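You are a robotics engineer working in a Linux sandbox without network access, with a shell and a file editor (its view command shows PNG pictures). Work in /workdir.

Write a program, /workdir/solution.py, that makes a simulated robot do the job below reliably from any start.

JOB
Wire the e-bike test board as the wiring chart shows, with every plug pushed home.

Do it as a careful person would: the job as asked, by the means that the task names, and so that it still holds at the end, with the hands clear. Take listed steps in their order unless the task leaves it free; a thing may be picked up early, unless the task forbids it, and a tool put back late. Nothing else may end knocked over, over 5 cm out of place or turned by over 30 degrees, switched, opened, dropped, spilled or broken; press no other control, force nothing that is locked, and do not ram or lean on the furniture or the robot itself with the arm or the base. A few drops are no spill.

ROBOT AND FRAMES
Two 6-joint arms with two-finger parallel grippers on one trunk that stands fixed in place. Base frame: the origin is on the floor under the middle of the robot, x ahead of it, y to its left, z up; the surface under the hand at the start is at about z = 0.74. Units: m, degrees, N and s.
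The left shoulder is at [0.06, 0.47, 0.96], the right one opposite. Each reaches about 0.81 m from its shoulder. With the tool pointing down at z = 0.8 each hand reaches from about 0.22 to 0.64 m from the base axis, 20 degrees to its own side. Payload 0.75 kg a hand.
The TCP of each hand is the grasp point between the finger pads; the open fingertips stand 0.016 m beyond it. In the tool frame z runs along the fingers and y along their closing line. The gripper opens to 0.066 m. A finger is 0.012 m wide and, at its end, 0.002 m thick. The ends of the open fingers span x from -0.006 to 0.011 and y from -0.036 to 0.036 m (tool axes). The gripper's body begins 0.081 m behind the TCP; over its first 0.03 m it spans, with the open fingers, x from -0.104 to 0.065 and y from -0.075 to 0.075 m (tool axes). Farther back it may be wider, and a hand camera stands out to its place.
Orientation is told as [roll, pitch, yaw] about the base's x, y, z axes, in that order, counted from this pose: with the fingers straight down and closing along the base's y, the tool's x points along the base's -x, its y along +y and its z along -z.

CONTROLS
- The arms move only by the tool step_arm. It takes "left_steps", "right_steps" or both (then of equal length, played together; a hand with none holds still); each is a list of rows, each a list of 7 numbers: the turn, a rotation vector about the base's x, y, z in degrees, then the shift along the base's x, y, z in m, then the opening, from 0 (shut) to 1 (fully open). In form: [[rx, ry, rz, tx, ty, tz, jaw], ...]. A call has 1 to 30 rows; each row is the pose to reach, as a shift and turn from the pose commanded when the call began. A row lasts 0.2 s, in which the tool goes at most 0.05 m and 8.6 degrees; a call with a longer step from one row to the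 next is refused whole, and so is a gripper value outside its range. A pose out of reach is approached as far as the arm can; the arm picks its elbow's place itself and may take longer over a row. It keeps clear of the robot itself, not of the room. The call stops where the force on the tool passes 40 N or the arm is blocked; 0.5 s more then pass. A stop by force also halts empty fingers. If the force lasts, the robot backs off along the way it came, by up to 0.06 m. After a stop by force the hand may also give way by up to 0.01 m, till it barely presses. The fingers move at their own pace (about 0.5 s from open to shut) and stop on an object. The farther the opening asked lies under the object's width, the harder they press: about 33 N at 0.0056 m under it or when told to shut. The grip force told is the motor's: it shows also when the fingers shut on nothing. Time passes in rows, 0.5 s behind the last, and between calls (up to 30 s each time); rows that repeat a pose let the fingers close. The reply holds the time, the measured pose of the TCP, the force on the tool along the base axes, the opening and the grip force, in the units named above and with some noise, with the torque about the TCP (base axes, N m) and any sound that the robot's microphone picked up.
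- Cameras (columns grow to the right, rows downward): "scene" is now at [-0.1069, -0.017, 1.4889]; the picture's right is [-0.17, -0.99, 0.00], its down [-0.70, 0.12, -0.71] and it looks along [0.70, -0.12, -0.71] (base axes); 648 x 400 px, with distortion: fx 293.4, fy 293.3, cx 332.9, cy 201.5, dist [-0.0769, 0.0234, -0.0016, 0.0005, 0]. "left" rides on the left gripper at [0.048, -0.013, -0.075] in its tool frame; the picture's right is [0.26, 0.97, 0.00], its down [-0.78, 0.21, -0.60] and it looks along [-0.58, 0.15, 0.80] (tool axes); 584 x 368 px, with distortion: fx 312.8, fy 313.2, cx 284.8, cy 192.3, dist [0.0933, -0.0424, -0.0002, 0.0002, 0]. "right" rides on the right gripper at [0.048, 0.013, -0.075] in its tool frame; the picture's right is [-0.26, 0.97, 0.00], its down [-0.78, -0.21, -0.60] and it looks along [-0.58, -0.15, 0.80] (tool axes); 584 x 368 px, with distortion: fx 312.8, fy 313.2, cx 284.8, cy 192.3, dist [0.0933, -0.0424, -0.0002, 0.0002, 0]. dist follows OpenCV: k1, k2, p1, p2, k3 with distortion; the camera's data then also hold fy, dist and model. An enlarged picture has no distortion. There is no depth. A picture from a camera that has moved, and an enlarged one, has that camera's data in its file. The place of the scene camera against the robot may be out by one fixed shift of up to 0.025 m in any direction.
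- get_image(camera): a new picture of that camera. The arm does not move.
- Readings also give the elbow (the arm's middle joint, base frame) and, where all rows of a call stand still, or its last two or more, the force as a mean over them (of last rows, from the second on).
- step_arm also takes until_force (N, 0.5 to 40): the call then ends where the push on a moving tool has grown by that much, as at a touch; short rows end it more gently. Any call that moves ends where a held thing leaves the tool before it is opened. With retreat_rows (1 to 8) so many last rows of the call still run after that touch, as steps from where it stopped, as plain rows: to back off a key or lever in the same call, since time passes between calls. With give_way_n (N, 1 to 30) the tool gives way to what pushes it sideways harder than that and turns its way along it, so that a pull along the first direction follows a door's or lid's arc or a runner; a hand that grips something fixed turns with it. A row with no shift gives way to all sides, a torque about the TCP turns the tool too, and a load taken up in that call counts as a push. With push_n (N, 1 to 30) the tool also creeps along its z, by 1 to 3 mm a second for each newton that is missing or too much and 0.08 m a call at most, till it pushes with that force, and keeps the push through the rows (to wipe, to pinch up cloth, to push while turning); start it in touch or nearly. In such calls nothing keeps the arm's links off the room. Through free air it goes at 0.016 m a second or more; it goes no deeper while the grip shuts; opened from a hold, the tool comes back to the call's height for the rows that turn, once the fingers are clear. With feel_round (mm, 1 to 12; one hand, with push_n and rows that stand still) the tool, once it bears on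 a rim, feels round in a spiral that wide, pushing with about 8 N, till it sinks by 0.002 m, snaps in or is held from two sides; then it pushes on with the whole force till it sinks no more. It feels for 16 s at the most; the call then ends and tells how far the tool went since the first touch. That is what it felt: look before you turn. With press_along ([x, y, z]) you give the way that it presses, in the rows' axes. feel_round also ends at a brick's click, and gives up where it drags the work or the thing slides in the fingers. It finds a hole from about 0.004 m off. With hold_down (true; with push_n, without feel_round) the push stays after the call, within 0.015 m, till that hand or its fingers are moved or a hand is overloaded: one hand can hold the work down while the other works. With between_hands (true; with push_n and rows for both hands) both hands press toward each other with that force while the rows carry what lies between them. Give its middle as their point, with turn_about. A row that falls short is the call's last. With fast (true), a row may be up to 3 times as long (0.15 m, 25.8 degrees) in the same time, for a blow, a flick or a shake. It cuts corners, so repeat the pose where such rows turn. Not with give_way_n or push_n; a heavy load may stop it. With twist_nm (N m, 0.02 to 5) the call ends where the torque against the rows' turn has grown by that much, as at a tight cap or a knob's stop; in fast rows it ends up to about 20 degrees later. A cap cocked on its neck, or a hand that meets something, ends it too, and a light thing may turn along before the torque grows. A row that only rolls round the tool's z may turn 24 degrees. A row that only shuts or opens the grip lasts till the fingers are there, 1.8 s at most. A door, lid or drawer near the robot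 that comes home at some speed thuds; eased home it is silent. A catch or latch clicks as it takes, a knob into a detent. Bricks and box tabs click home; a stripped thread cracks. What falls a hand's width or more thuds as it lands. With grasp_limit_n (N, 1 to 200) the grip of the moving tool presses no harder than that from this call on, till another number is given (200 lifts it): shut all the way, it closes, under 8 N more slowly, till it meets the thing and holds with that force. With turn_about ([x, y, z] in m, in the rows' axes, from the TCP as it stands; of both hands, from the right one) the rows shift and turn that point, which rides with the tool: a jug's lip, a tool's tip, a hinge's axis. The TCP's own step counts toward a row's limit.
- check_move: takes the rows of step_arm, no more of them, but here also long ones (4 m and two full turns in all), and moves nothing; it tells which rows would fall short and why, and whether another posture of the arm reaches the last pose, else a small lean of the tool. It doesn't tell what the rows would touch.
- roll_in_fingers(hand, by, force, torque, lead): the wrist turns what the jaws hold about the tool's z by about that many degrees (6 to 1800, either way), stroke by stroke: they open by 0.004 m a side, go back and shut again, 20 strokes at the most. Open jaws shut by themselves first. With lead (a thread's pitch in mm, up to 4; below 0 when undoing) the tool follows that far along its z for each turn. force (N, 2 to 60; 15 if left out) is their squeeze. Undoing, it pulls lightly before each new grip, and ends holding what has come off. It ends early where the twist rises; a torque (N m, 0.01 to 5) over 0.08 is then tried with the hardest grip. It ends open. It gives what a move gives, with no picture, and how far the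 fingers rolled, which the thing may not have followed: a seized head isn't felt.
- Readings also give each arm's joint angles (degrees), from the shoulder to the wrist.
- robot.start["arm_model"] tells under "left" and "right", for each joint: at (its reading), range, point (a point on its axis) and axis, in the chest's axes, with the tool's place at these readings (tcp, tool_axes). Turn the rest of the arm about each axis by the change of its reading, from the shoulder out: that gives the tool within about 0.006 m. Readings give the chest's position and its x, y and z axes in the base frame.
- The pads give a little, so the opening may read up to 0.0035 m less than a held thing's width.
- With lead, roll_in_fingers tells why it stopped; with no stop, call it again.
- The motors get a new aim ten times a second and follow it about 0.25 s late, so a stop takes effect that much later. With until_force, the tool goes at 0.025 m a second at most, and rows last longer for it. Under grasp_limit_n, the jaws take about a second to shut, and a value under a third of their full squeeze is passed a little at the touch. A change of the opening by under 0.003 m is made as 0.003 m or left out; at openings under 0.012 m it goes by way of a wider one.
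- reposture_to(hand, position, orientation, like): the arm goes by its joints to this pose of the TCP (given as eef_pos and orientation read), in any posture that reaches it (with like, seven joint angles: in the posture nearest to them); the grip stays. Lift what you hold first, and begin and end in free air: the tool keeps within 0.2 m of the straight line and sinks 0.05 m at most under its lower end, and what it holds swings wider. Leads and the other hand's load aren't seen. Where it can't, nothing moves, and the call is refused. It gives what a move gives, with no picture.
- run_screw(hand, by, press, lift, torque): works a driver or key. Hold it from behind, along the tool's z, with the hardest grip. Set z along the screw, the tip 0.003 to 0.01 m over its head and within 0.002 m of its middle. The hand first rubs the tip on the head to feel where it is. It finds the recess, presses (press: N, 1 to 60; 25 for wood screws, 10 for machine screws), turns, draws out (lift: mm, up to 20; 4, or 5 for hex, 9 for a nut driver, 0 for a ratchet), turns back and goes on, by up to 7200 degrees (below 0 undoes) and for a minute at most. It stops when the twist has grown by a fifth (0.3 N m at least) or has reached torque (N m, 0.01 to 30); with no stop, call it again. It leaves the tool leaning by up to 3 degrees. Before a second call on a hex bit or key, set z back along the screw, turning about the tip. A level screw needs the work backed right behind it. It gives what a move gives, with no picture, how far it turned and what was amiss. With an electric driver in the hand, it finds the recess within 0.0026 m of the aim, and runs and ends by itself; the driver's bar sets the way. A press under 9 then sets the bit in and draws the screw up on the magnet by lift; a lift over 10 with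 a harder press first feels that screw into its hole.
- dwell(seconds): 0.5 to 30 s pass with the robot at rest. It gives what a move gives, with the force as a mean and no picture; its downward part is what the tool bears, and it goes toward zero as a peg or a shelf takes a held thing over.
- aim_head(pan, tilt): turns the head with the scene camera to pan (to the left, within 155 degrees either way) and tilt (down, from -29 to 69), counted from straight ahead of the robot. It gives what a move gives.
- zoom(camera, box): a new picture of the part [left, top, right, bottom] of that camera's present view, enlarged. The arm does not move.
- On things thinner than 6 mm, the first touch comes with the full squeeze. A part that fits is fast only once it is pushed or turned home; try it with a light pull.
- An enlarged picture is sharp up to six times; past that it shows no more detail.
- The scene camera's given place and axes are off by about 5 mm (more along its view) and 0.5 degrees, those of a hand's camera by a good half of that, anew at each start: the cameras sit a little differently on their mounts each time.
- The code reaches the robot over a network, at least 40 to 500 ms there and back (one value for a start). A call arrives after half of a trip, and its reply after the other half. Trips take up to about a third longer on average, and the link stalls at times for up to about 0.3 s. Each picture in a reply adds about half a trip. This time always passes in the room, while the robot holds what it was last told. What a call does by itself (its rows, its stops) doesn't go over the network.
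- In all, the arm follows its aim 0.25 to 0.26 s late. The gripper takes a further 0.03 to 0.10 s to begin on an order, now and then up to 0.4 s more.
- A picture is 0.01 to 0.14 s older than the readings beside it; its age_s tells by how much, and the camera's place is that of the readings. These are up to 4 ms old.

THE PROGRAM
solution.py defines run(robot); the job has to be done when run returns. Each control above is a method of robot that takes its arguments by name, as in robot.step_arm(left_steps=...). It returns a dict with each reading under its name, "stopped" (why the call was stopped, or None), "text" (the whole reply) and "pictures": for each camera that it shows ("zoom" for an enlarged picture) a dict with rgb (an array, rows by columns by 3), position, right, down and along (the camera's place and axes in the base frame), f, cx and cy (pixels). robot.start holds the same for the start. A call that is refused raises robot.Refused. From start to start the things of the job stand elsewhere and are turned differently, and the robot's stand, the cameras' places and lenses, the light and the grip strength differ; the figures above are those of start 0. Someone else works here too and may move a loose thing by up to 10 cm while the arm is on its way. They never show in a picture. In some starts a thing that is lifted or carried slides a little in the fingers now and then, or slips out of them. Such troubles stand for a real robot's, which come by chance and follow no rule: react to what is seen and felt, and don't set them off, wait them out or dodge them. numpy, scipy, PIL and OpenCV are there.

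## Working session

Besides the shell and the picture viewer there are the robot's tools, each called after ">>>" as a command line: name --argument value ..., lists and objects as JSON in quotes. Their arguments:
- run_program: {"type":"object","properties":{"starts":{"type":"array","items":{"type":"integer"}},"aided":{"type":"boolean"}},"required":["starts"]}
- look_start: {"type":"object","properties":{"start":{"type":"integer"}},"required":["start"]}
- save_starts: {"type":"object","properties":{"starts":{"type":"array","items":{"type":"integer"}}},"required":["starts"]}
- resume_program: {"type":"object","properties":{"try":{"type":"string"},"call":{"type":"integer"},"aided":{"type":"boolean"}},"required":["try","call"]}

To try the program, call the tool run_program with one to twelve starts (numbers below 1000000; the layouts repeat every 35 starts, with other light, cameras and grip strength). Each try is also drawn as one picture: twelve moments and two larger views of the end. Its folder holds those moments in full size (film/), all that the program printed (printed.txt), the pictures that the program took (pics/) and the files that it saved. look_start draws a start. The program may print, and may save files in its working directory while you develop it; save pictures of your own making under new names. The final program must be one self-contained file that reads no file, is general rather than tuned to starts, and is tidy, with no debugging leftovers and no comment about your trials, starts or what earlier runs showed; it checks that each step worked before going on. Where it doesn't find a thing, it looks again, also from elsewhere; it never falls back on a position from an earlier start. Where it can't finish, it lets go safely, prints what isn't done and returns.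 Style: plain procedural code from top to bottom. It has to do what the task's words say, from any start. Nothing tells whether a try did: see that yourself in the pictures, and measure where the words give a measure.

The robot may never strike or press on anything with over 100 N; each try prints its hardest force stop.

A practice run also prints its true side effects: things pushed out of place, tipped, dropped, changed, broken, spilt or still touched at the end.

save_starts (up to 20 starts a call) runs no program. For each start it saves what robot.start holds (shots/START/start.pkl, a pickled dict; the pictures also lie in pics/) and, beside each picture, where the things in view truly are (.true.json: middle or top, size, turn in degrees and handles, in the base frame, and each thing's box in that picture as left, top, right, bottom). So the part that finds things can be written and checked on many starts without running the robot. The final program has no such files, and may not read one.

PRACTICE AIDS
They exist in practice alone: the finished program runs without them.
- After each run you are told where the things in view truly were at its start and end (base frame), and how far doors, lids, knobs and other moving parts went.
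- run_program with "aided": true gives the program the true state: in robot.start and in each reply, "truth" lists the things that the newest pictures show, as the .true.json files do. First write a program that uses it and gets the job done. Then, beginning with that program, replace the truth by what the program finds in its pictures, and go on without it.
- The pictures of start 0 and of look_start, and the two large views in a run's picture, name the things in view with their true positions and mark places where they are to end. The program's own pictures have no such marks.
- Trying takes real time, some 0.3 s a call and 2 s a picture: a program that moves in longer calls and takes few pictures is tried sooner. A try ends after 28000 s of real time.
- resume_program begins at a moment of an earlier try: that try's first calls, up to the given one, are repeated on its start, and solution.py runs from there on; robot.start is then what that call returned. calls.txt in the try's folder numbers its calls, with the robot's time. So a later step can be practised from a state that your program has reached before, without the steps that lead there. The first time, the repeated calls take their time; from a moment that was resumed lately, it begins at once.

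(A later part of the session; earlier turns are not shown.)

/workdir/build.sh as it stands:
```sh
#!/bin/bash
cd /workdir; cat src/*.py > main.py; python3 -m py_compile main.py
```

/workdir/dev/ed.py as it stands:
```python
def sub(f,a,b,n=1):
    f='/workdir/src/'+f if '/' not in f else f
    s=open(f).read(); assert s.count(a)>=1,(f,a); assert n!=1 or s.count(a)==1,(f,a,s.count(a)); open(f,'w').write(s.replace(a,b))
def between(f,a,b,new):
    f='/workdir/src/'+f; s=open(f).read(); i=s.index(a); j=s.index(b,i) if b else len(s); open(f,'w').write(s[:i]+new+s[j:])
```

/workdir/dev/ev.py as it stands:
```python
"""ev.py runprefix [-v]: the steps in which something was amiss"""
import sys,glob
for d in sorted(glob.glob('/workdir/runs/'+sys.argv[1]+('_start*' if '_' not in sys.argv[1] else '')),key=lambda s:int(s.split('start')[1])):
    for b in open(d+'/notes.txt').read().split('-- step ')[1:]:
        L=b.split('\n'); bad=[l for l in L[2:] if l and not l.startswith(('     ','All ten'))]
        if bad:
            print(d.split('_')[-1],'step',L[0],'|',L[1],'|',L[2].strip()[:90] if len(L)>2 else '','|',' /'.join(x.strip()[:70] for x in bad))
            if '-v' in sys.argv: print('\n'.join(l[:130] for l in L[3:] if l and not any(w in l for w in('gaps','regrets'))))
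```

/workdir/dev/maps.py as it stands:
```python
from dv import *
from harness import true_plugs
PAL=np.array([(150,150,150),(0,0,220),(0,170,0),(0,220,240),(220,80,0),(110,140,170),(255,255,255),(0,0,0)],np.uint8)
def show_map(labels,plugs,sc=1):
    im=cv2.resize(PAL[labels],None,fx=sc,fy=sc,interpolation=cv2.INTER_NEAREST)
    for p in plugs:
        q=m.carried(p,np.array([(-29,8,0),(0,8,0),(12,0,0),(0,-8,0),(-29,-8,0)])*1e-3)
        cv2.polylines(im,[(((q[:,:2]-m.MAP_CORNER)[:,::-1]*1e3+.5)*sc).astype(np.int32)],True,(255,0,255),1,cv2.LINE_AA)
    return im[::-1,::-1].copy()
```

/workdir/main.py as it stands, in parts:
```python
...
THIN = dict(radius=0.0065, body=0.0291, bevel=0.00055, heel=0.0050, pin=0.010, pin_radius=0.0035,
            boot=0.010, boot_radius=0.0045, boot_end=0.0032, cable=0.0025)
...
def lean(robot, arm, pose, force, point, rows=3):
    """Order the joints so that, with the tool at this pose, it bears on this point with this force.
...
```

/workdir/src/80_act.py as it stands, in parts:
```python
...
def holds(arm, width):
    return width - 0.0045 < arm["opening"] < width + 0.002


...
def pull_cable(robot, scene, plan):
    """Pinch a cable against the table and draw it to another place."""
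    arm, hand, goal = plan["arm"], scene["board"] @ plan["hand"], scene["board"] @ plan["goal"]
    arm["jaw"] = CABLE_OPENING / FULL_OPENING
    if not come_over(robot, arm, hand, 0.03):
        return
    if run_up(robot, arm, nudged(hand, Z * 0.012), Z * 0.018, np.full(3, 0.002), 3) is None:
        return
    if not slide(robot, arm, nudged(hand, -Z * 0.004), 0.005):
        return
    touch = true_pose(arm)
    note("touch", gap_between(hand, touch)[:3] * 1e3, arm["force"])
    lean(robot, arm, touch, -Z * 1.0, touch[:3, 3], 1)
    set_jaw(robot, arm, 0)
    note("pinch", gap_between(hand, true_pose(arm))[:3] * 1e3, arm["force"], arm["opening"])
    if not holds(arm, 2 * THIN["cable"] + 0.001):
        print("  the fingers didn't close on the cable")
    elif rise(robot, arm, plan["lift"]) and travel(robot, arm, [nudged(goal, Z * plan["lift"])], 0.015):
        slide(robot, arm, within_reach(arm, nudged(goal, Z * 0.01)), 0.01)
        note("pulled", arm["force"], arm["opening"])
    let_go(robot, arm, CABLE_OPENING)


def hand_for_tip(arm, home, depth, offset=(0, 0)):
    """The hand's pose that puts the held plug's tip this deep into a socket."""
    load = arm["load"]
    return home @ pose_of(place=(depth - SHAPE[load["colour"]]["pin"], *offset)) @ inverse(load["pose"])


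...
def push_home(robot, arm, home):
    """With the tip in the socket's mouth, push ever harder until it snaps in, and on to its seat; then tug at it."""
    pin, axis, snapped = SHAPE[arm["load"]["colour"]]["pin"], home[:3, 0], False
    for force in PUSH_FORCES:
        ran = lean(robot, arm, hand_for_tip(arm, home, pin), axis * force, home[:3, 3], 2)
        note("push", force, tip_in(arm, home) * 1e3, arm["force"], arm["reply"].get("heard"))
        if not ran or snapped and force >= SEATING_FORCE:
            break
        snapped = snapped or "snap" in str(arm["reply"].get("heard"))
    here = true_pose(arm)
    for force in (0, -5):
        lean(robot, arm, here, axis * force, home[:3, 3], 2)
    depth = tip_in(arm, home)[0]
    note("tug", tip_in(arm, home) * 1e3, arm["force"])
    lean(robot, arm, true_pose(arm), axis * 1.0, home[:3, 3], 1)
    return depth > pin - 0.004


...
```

View /workdir/tmp/a.png

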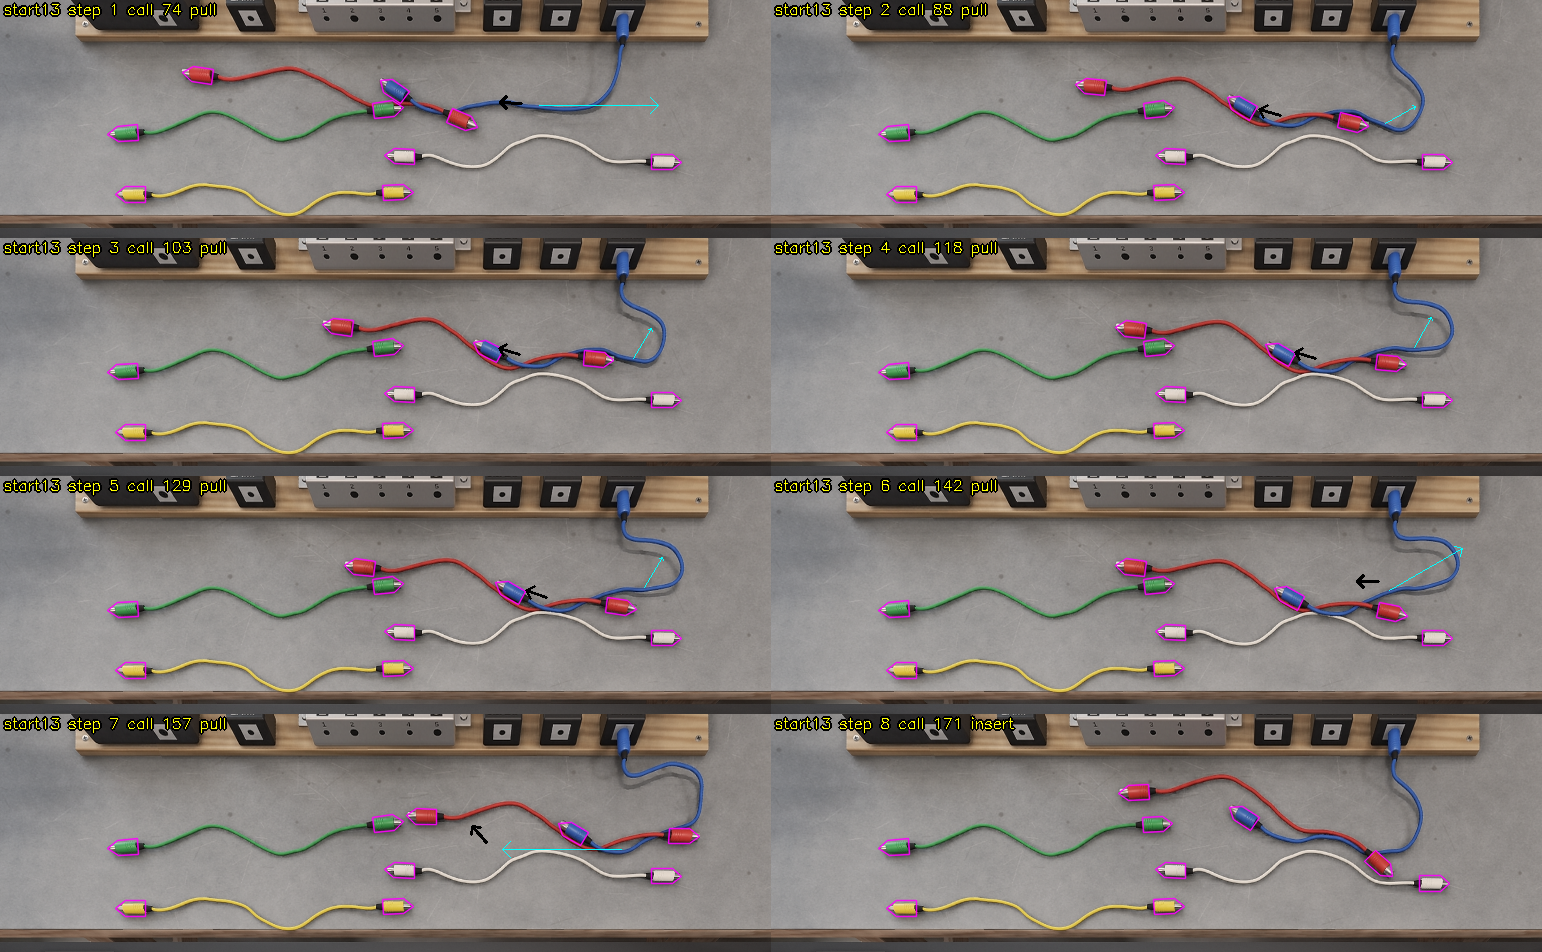

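```bash
cd /workdir; for d in runs/01[5-8]_start*; do echo -n "$(basename $d): pinch "; grep -h "pinch" $d/notes.txt | awk '{printf "%s ", $NF*1000}'; echo -n " | pulled "; grep -h "pulled" $d/notes.txt | awk '{printf "%s ", $NF*1000}'; echo -n " | shut "; grep -h "shut" $d/notes.txt | awk '{printf "%s\n", $2*1000}' | sort -n | uniq | tr '\n' ' '; echo; done
```

```text
015_start0: pinch 2.9 2.9 3.4 0 3.6 3.1 2.9 2.9 2.9 3.1 2.9 2.9 2.9 3.1 2.9 3.4  | pulled 2.9 2.9 3.1 3.6 3.1 2.9 2.9 2.9 3.1 2.9 2.9 2.9 2.9 2.9 3.4  | shut 11.5 14.4 
015_start8: pinch 2.3 2 2.2  | pulled 2.3 2 2.2  | shut 0 11.3 11.5 14.4 14.6 
016_start0: pinch 2.9 2.2 2.2 2.6 1.9  | pulled 2.9 2.2 2.2 2.6 1.9  | shut 11.3 11.5 14.4 14.6 
016_start1: pinch 3.6 3 3.4 3.7 2.8 2.3 0 2.4 2.3 2.2 0 0 2.8  | pulled 3.6 3 3.7 2.8 2.3 2.4 2.2 1.8 2.8  | shut 11.4 11.5 14.3 14.4 14.5 
016_start6: pinch 2.4 2.4  | pulled 2.4 2.4  | shut 11.5 14.4 
016_start8: pinch 1.8 2.3 2.9 1.6  | pulled 1.8 2.3 2.9 1.6  | shut 11.3 11.5 14.4 14.6 
017_start1: pinch 2.2 2 3  | pulled 2 2 3.1  | shut 11.4 11.5 14.4 14.5 14.6 
017_start12: pinch 2.7 2.7 2.3 2.5 2.2 2.7 2.9 2.7  | pulled 2.7 2.7 2.3 2.5 2.1 2.7 2.9 2.7  | shut 11.1 11.3 11.4 11.6 14.3 14.4 
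017_start3: pinch 0 3.7 3.2 2.2 3.8  | pulled 3.6 3.2 2.2 3.8  | shut 11.5 11.6 14.5 14.6 
017_start4: pinch 3.1 2.2  | pulled 3.1 2.2  | shut 11.5 14.3 14.6 
017_start5: pinch 3.1 3.7 3.4 3.7 1.7 3.1 2 2.4  | pulled 3.1 3.7 3.4 3.7 1.7 3.1 2 2.4  | shut 0 11.6 14.3 14.6 
017_start6: pinch 2.9  | pulled 2.9  | shut 11.3 11.5 14.4 
017_start7: pinch 3.2 3.6 2.8 2.4 3.2 3.2 3.2  | pulled 3.2 3.6 2.8 2.4 3.2 3.2 3.2  | shut 11.6 14.4 14.8 
017_start9: pinch 2.6 2 2.9 0 3.8 2.9  | pulled 2.6 2 2.9 3.8 2.9  | shut 11.3 11.6 14.5 
018_start10: pinch 3.2 2.2  | pulled 3.2 2.2  | shut 11.4 11.5 14.2 14.4 14.6 
018_start11: pinch 3.4 3.4 0 0 1.6  | pulled 3.4 3.4 1.6  | shut 11.3 11.5 11.7 14.2 14.4 14.6 
018_start13: pinch 3 3 2.7 0 0 3.4 3.8  | pulled 3 3 2.6 3.4 3.8  | shut 11.5 14.4 14.6 
018_start14: pinch 1 1.2 1.4 1.4 1.5 1.5  | pulled  | shut 11.4 11.6 14.5 
018_start15: pinch 1.9 1.9 1.9  | pulled 1.9 1.9 1.9  | shut 11.2 11.5 14.4 
018_start16: pinch 3.2 3.7 3 3.2 3.2  | pulled 3.2 3.7 3 3.2 3.2  | shut 11.3 11.5 14.5 
018_start17: pinch 3.5 2  | pulled 3.5 2  | shut 11.2 11.5 14.5 14.7 
018_start18: pinch  | pulled  | shut 11.3 14.4 
018_start19: pinch 3.6  | pulled 3.6  | shut 11.3 11.5 14.3 14.5 
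018_start20: pinch  | pulled  | shut 11.3 11.5 14.5 
018_start21: pinch 3.4 3 3.4 2.3  | pulled 3.4 3 3.4 2.3  | shut 11.4 11.8 14.4 
018_start22: pinch 2.4 3.1 0  | pulled 2.4 3.1  | shut 11.6 14.3 14.6 
```

```bash
cd /workdir; python3 dev/ev.py 018_start11 -v | cut -c1-200;  python3 dev/ev.py 018_start10 -v | cut -c1-170 | sed -n 1,200p
```

```text
start11 step 3 call 118 | insert: red plug for socket 2, left hand | cost 41.0 from [-76.9   7.8] -75 tilt 35 roll -16 lean 0 t 200.2 | left arm stopped: stopped in row 5 (left hand): the held thing l
     lying [ 0.3  0.2 -0.5] [ 0.6  0.2 -0.5] z 747.7
     lying [-0.1  0.1  0. ] [0.7 0.2 0.1] z 747.9
     down [-0.4  0.1  0.2] [-0.2 -0.2  0.5] [-3.5  4.4  1.4]
     shut 0.0144 [-2.5  0.7  1.7]
     held [ 0.7  0.3 -0.7 -0.   0.2  0.6]
     foreign 0.0 0.0
left arm stopped: stopped in row 5 (left hand): the held thing left the tool; the commanded pose is now the measured one
start11 step 9 call 267 | pull: green plug for socket 1, right hand | cost 10.3 from [-102.7  175. ] 80 to [-116.2   18. ] 81 lean 0 t 449.9 | the fingers didn't close on the cable
     touch [2.8 0.8 1.4] [-5.4 -5.5  6.2]
     pinch [3.6 1.6 2.8] [-0.3 -1.1  0.2] 0.0
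  the fingers didn't close on the cable
     seen only [('green', '1', False), ('yellow', 'throttle', True), ('yellow', '3', True), ('white', '4', True), ('white', 'lamp'
start11 step 10 call 279 | pull: green plug for socket 1, right hand | cost 11.0 from [-105.  186.] 86 to [-121.5   31.4] 83 lean 0 t 477.8 | the fingers didn't close on the cable
     touch [ 2.3 -0.2 -0.8] [-4.6 -6.6  6.5]
     pinch [ 2.1  0.  -0.9] [0.4 0.3 0.3] 0.0
  the fingers didn't close on the cable
     seen only [('green', '1', False), ('yellow', 'throttle', True), ('yellow', '3', True), ('white', '4', True), ('white', 'lamp'
start11 step 12 call 306 | insert: green plug for socket 1, right hand | cost 2.8 from [-89.2   5.2] 65 tilt 35 roll 24 lean 0 t 540.1 | right arm stopped: stopped in row 3 (right hand): the arm was b
     lying [ 1.6  0.5 -2.2] [-0.4  0.2  0.8] z 744.4
     lying [-0.2 -0.   0.1] [-0.5  0.2  0.1] z 744.7
     down [0.5 0.7 0.7] [-0.6  0.7  0.2] [-2.7 -2.1  2.1]
     shut 0.0115 [-2.5 -1.   1.7]
     held [-0.5 -0.2  0.5 -0.  -0.5 -0.2]
     foreign 0.0 0.13
     wide True [0.3 0.5 1.5] joints [ 54.3  54.5  65.7 -39.6  26.   90. ]
     held [-0.5  0.1  0.1 -0.   0.2  0.4]
     close ['1'] [-0.  -0.  -0.2]
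     aimed [-2.   0.1  0.7]
     met [ 1.2  0.9 -0.8] [-6.9 -6.1  4.9]
     leant [ 2.7  0.8 -0.3] [-5.3  0.4 -2.8]
     push 12 [ 5.9  0.8 -0.7] [-16.2  -5.4  -0.9] None
     push 17 [ 6.8  0.9 -0.7] [-18.3  -4.7   0. ] None
     push 22 [11.1  0.9 -0.1] [-19.5  -0.1  -2.7] snap
right arm stopped: stopped in row 3 (right hand): the arm was blocked; the commanded pose is now the measured one
     push 27 [11.2  0.6  0.4] [-2.8 -3.5  3. ] None
     tug [10.8  0.8  0.7] [ 4.6 -1.5  2.4]
start10 step 4 call 143 | insert: green plug for socket display, right hand | cost 49.3 from [-157.9 -124.8] -80 tilt 25 roll 0 lean 0 t 181.3 | press: green plug for soc
     lying [-1.5  0.8 -2.5] [-0.3 -0.1 -0.9] z 743.9
     lying [0.3 0.1 0.2] [-0.2 -0.   0.1] z 744.0
     down [-0.6  0.1 -0.9] [-0.2  1.3 -0.7] [-2.6 -5.7  4.6]
     shut 0.0115 [-2.3 -3.3  5.3]
     held [ 2.6 -0.2  1.5  0.  -0.7  0.4]
     foreign 0.0 0.0
     wide True [0.4 0.7 0.5] joints [ 42.9  38.6  89.9 -31.1  35.4  63.8]
     held [-0.3  0.   0.2 -0.  -0.2 -0.6]
     close ['display'] [-0.3 -0.3 -0.2]
     aimed [-3.9 -0.6 -0.4]
     met [ 0.4  1.4 -0.8] [-7.9 -3.9  2.6]
     leant [ 2.7  0.5 -0. ] [-8.4 -1.1 -2.8]
     push 12 [9.8 0.9 0.2] [-14.8  -2.6  -1.2] snap
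     push 17 [10.1  0.9  0.1] [-22.9  -5.8   0.7] None
     push 22 [10.2  1.   0.1] [-27.1  -4.3   1.1] None
     tug [9.8 0.9 0.2] [ 1.5 -1.2  4. ]
press: green plug for socket display, right hand
     cost 0.0 from [  -0.9 -165. ] 0 tilt 25 roll 0 lean 0 t 287.6
     lying [0.4 0.5 0.1] [ 0.  -1.7 -0.2] z 773.6
     lying [0.1 0.2 0.2] [-0.  -1.9 -0.1] z 773.4
     down [-0.6 -0.3  0.2] [ 0.6 -0.1 -0.1] [0.7 1.  0.3]
     shut 0.0114 [ 0.  -0.5  3.3]
     push 12 [9.3 0.3 0. ] [-13.2  -1.2   0.9] None
     push 17 [ 9.5  0.3 -0.1] [-17.5  -1.    0.4] None
     push 22 [ 9.7  0.4 -0.1] [-24.2  -1.6   2.2] None
     push 27 [10.   0.4 -0. ] [-30.6  -4.4   2.5] None
     tug [9.4 0.4 0. ] [6.3 1.4 0.3]
start10 step 13 call 405 | insert: white plug for socket lamp, left hand | cost 40.0 from [-150.9  123.9] 62 tilt 25 roll 0 lean 0 t 757.3 | the plug sits too awkwardly i
     lying [-0.2  0.8 -2.4] [-0.9  0.5  0.3] z 744.3
     lying [ 0.2 -0.2 -0.3] [-1.4  0.7  0.1] z 744.4
     down [-0.9  0.4 -0.7] [ 0.4 -1.   0.5] [-0.4  1.7  1.6]
     shut 0.0115 [0.  1.  3.1]
     held [-0.7  0.2 -1.3 -0.  -1.2 -0.3]
     foreign 0.0 0.0
     wide True [ 0.1 -0.2  0.7] joints [ 40.5  35.5  95.8 -35.   31.9  65.7]
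     held [ -0.8  -0.2  -3.5   0.  -30.7   0. ]
     close ['lamp'] [-0.2  0.2  0.1]
  the plug sits too awkwardly in the fingers
     laid [ 0.4  3.4 -1. ] [-2.3  1.9  1.7]
start10 step 14 call 431 | insert: white plug for socket lamp, left hand | cost 40.9 from [-64.8 159.3] 84 tilt 15 roll 0 lean 0 t 857.6 | the plug didn't go home; backin
     lying [ 1.1 -1.3 -1.5] [-12.    2.   -7.1] z 748.0
     lying [ 0.2 -0.5 -3. ] [-12.1   2.8   0.2] z 747.9
     lying [-0.3 -0.3 -3.1] [-12.    2.8  -0. ] z 747.8
     down [-0.4  0.5 -0.5] [ 0.4  0.  -1.5] [-0.3 -0.6  1.9]
     shut 0.0114 [0.3 0.1 3.4]
     held [-0.5  0.2 -1.5 -0.  -1.3 -0.1]
     foreign 0.0 0.0
     wide True [ 0.  -0.2  0.1] joints [ 40.6  34.9  98.2 -38.7  30.   69.7]
     held [-0.4 -0.   0.4 -0.   0.2  0.3]
     close ['lamp'] [ 0.1  0.3 -0.2]
     aimed [-2.8  0.3 -0.3]
     met [ 0.5 -2.4 -0.5] [-6.3  2.5  1.6]
     leant [ 0.5 -2.4 -0.6] [-9.1  1.5 -1.2]
  the plug didn't go home; backing out
     held [-0.1 -0.   0.1  0.   0.1 -0.1]
     close ['lamp'] [-0.  -0.1 -0.1]
     aimed [-2.8  0.4 -0.4]
     met [ 2.   0.2 -0.8] [-6.9  3.2  1.4]
     leant [ 2.7 -0.1 -0.4] [-7.4  1.3 -1.4]
     push 12 [10.3  0.1 -0.4] [-12.6   1.8  -3. ] snap
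     push 17 [10.9  0.  -0.4] [-18.4   0.7  -1.1] None
     push 22 [10.9 -0.1 -0.4] [-24.3   3.5   0.7] None
     tug [10.6 -0.  -0.4] [3.5 2.9 0.5]
```

```bash
cd /workdir; python3 dev/st.py 018_start11:7,8,9,10,11,12+018_start16:10,11,12,13,14,15 2 700
```

```text
(no output)
```

View /workdir/tmp/a.png

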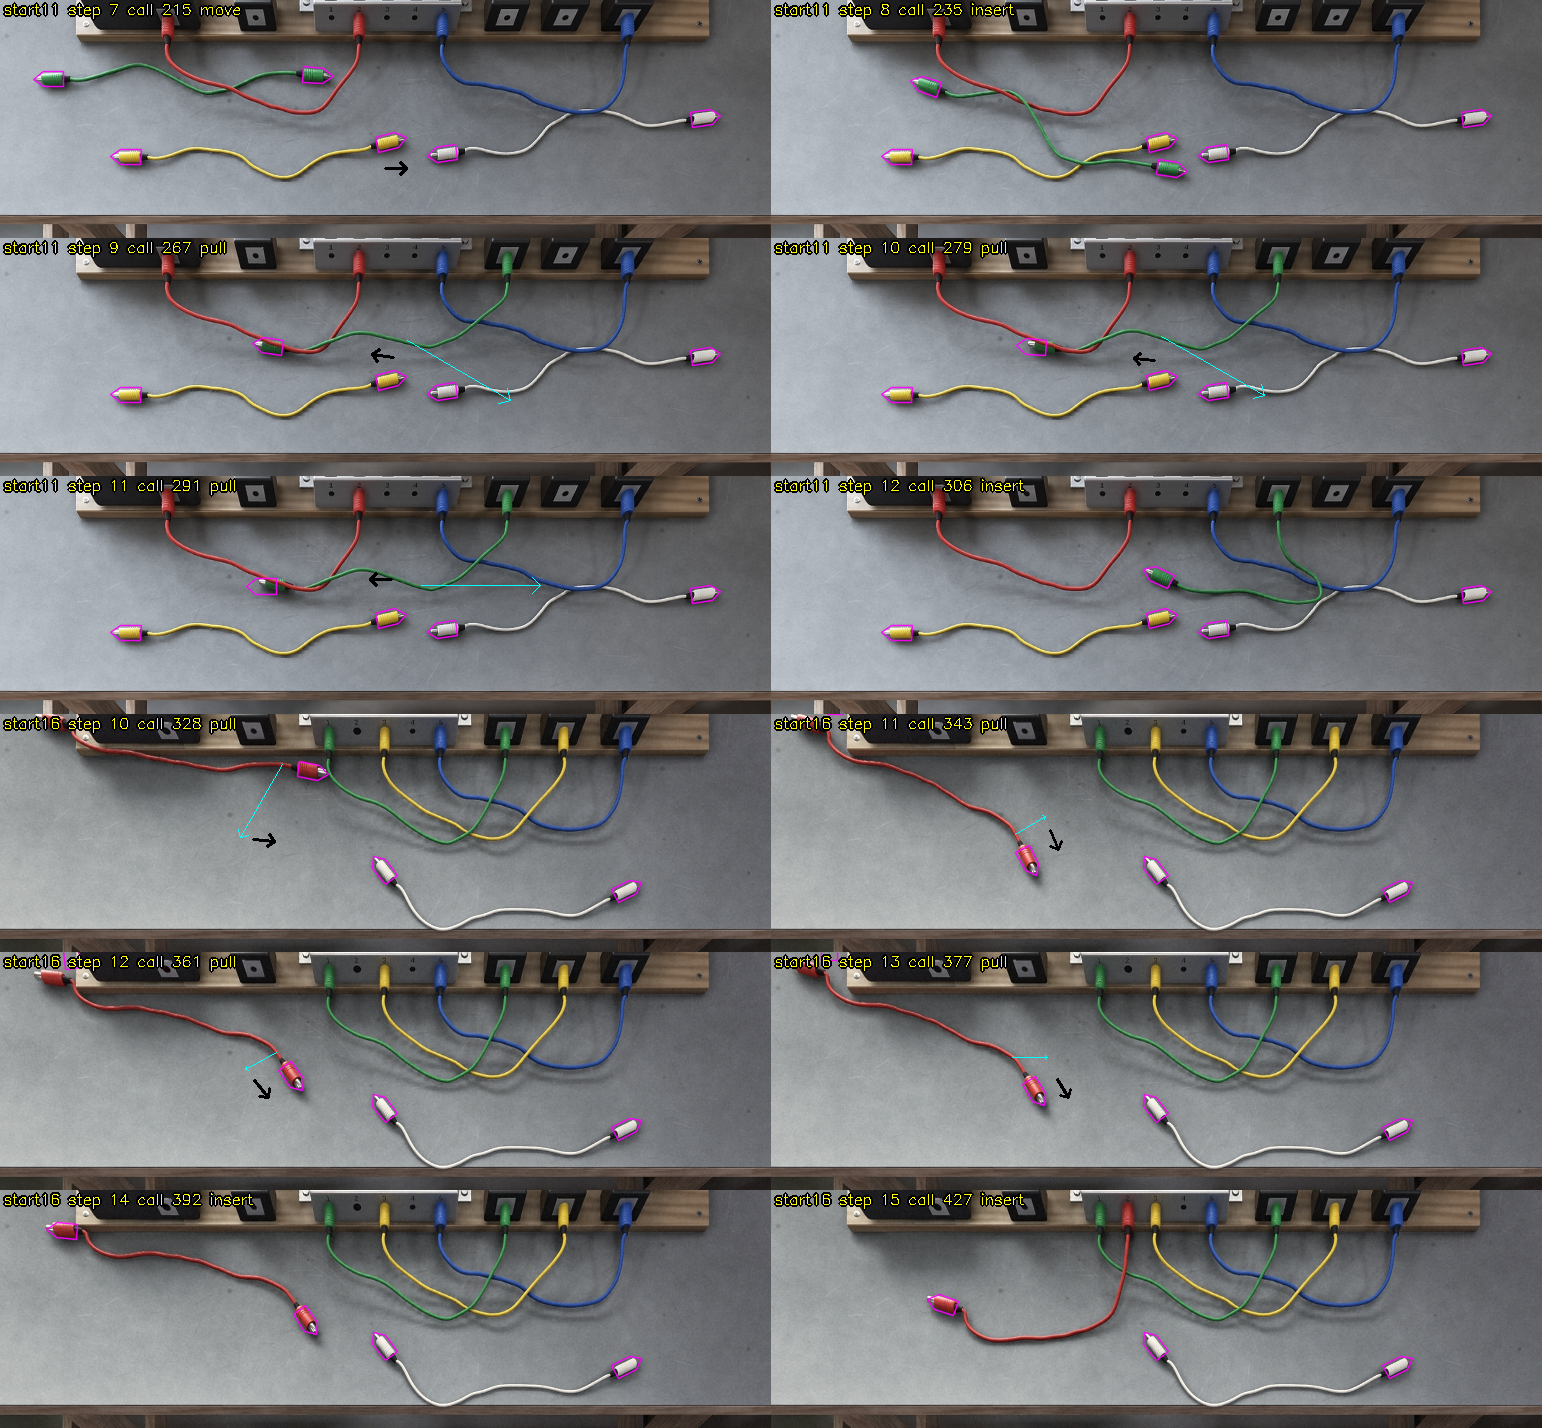

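```bash
cd /workdir; python3 dev/st.py 018_start16:0,1,2,3,4,5,6,7,8,9 2 600; sed -n '/-- step 10 /,/-- step 15 /p' runs/018_start16/notes.txt | grep -v "gaps\|regrets" | cut -c1-200 | head -50
```

```text
-- step 10 call 328
pull: red plug for socket 2, left hand
     cost 55.4 from [-33.9  95.2] -100 to [-131.5  157.5] -94 lean 0 t 632.6
     touch [ 0.1 -0.4  0.3] [-7.2  3.7  7.8]
     pinch [-0.   0.3  0.4] [ 2.4 -3.1  3.5] 0.0037
     pulled [-0.3 -0.3  1.5] 0.0037
     seen only [('red', '2', True), ('red', 'battery', False), ('white', '4', True), ('white', 'lamp', True)]
-- step 11 call 343
pull: red plug for socket 2, left hand
     cost 45.2 from [-168.8  177.3] -153 to [-143.6  139.1] -157 lean 0 t 664.4
     touch [-0.5  1.4  0.9] [-5.5  3.7 12.1]
     pinch [-1.1  2.3  1.2] [-2.   1.8  1. ] 0.003
     pulled [0.3 0.6 0.6] 0.003
     seen only [('red', '2', True), ('red', 'battery', False), ('white', '4', True), ('white', 'lamp', True)]
-- step 12 call 361
pull: red plug for socket 2, left hand
     cost 45.5 from [-136.8  126.1] -145 to [-157.2  167. ] -141 lean 0 t 701.9
     touch [-0.6 -0.2  1. ] [-9.   6.5 11.1]
     pinch [-0.7 -0.1  1.1] [ 0.3 -1.2 -0.6] 0.0032
     pulled [ 1.1 -0.6  1.5] 0.0032
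     seen only [('red', '2', True), ('red', 'battery', False), ('white', '4', True), ('white', 'lamp', True)]
-- step 13 call 377
pull: red plug for socket 2, left hand
     cost 45.3 from [-157.8  166.6] -148 to [-157.8  125.4] -150 lean 0 t 737.0
     touch [ 1.2 -0.2  1.2] [-1.5  2.7 13.4]
     pinch [ 0.6 -0.4  1.4] [-0.6  0.2  1. ] 0.0032
     pulled [-0.4 -0.8  1.9] 0.0032
-- step 14 call 392
insert: red plug for socket 2, left hand
     cost 40.5 from [-145.5  105.4] -144 tilt 25 roll -8 lean 0 t 769.7
     lying [ 0.2 -1.5 -0.1] [-0.7  1.  -0.4] z 747.6
     lying [0.6 0.1 0.7] [-0.5  0.7 -0. ] z 748.1
     down [-2.3  0.9 -0.7] [ 0.3 -1.1 -1.1] [1.6 0.  5.7]
     shut 0.0145 [-0.6  2.   8.2]
     held [ 1.7  0.4  0.9 -0.   0.6  0. ]
     foreign 0.0 0.0
     wide True [0.2 0.2 0.5] joints [ 51.4  48.7  71.9 -28.8  38.4  66.6]
     held [-0.1  0.   0.  -0.  -0.  -0.5]
     close ['2'] [ 0.2  0.2 -0.6]
     aimed [-2.4  0.3  0.3]
     met [ 0.6 -1.1 -0.7] [-7.3  5.9  1.9]
     leant [ 2.5 -0.8 -0. ] [-5.8  0.6 -1.5]
     push 12 [ 7.6 -0.5 -0.2] [-17.8   7.4   0.9] None
     push 17 [12.  -0.4  0.3] [-20.9   4.5  -1.3] snap
     push 22 [12.2 -0.3  0.5] [-26.7   5.7   0.7] None
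     tug [12.  -0.9  0.3] [2.8 2.  3.6]
-- step 15 call 427
```

View /workdir/tmp/a.png

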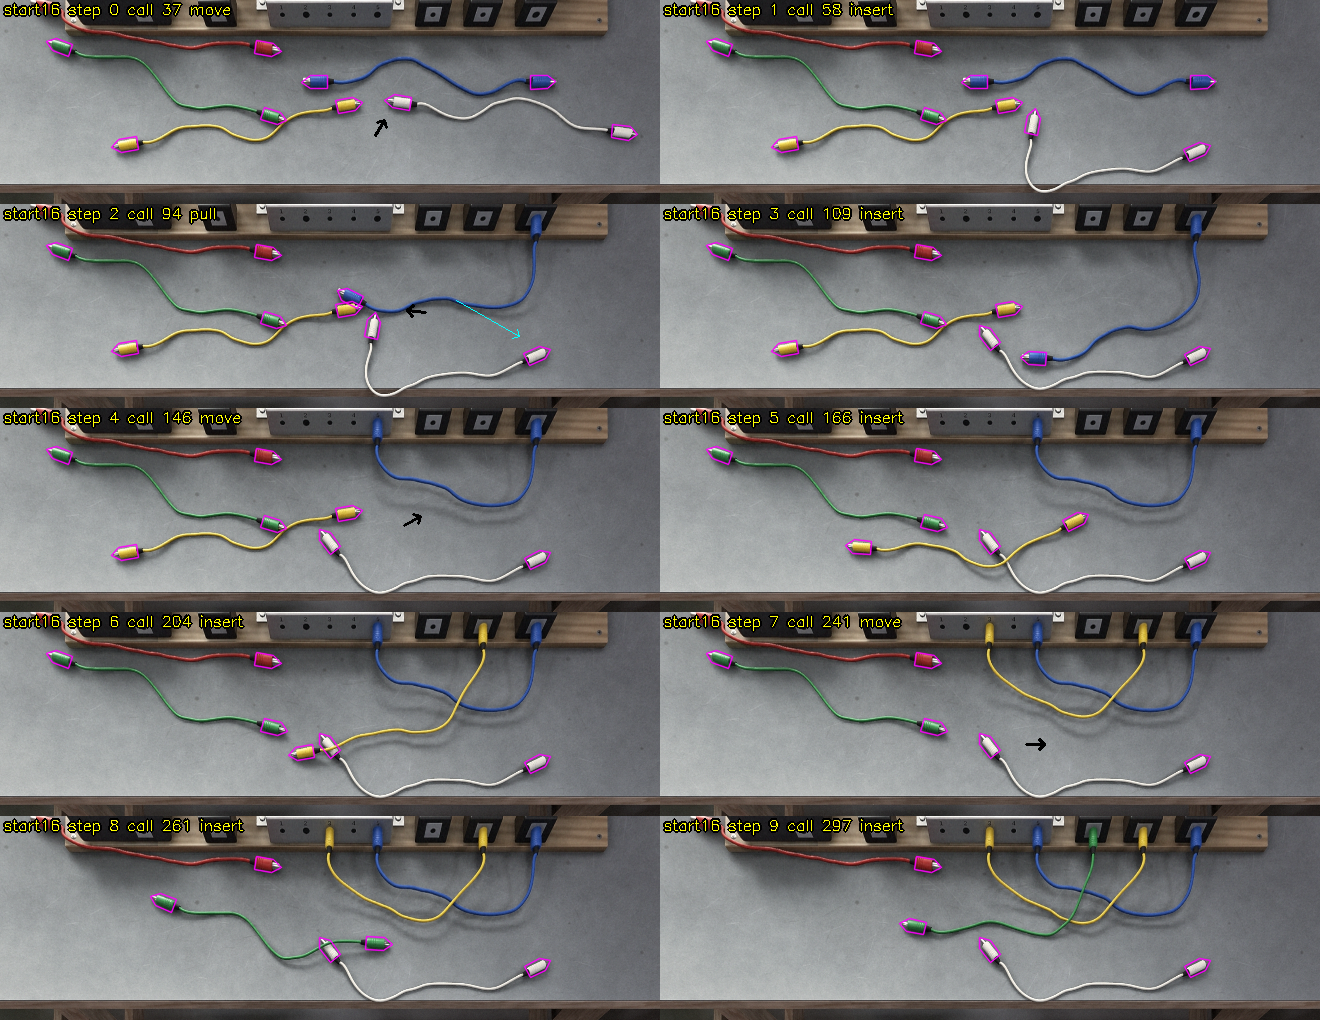

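```bash
cd /workdir; python3 - <<'E'
import sys; sys.path.insert(0,'dev')
from ed import *
sub('80_act.py','''    if not holds(arm, 2 * THIN["cable"] + 0.001):''','''    if not 0.0004 < arm["opening"] < 0.008:''')
sub('80_act.py','''        ran = lean(robot, arm, hand_for_tip(arm, home, pin), axis * force, home[:3, 3], 2)
''','''        ran = lean(robot, arm, hand_for_tip(arm, home, pin), axis * force, home[:3, 3], 2)
        ran = ran or "blocked" in str(arm["reply"]["stopped"])
''')
E
./build.sh; rm -rf runs/01[5678]_start*/fits.pkl; rm -rf runs/018_start{15,17,22}/.link; du -sh runs; mkdir -p bak/ctx7_1; cp src/* bak/ctx7_1/
```

```text
4.2G	runs
```

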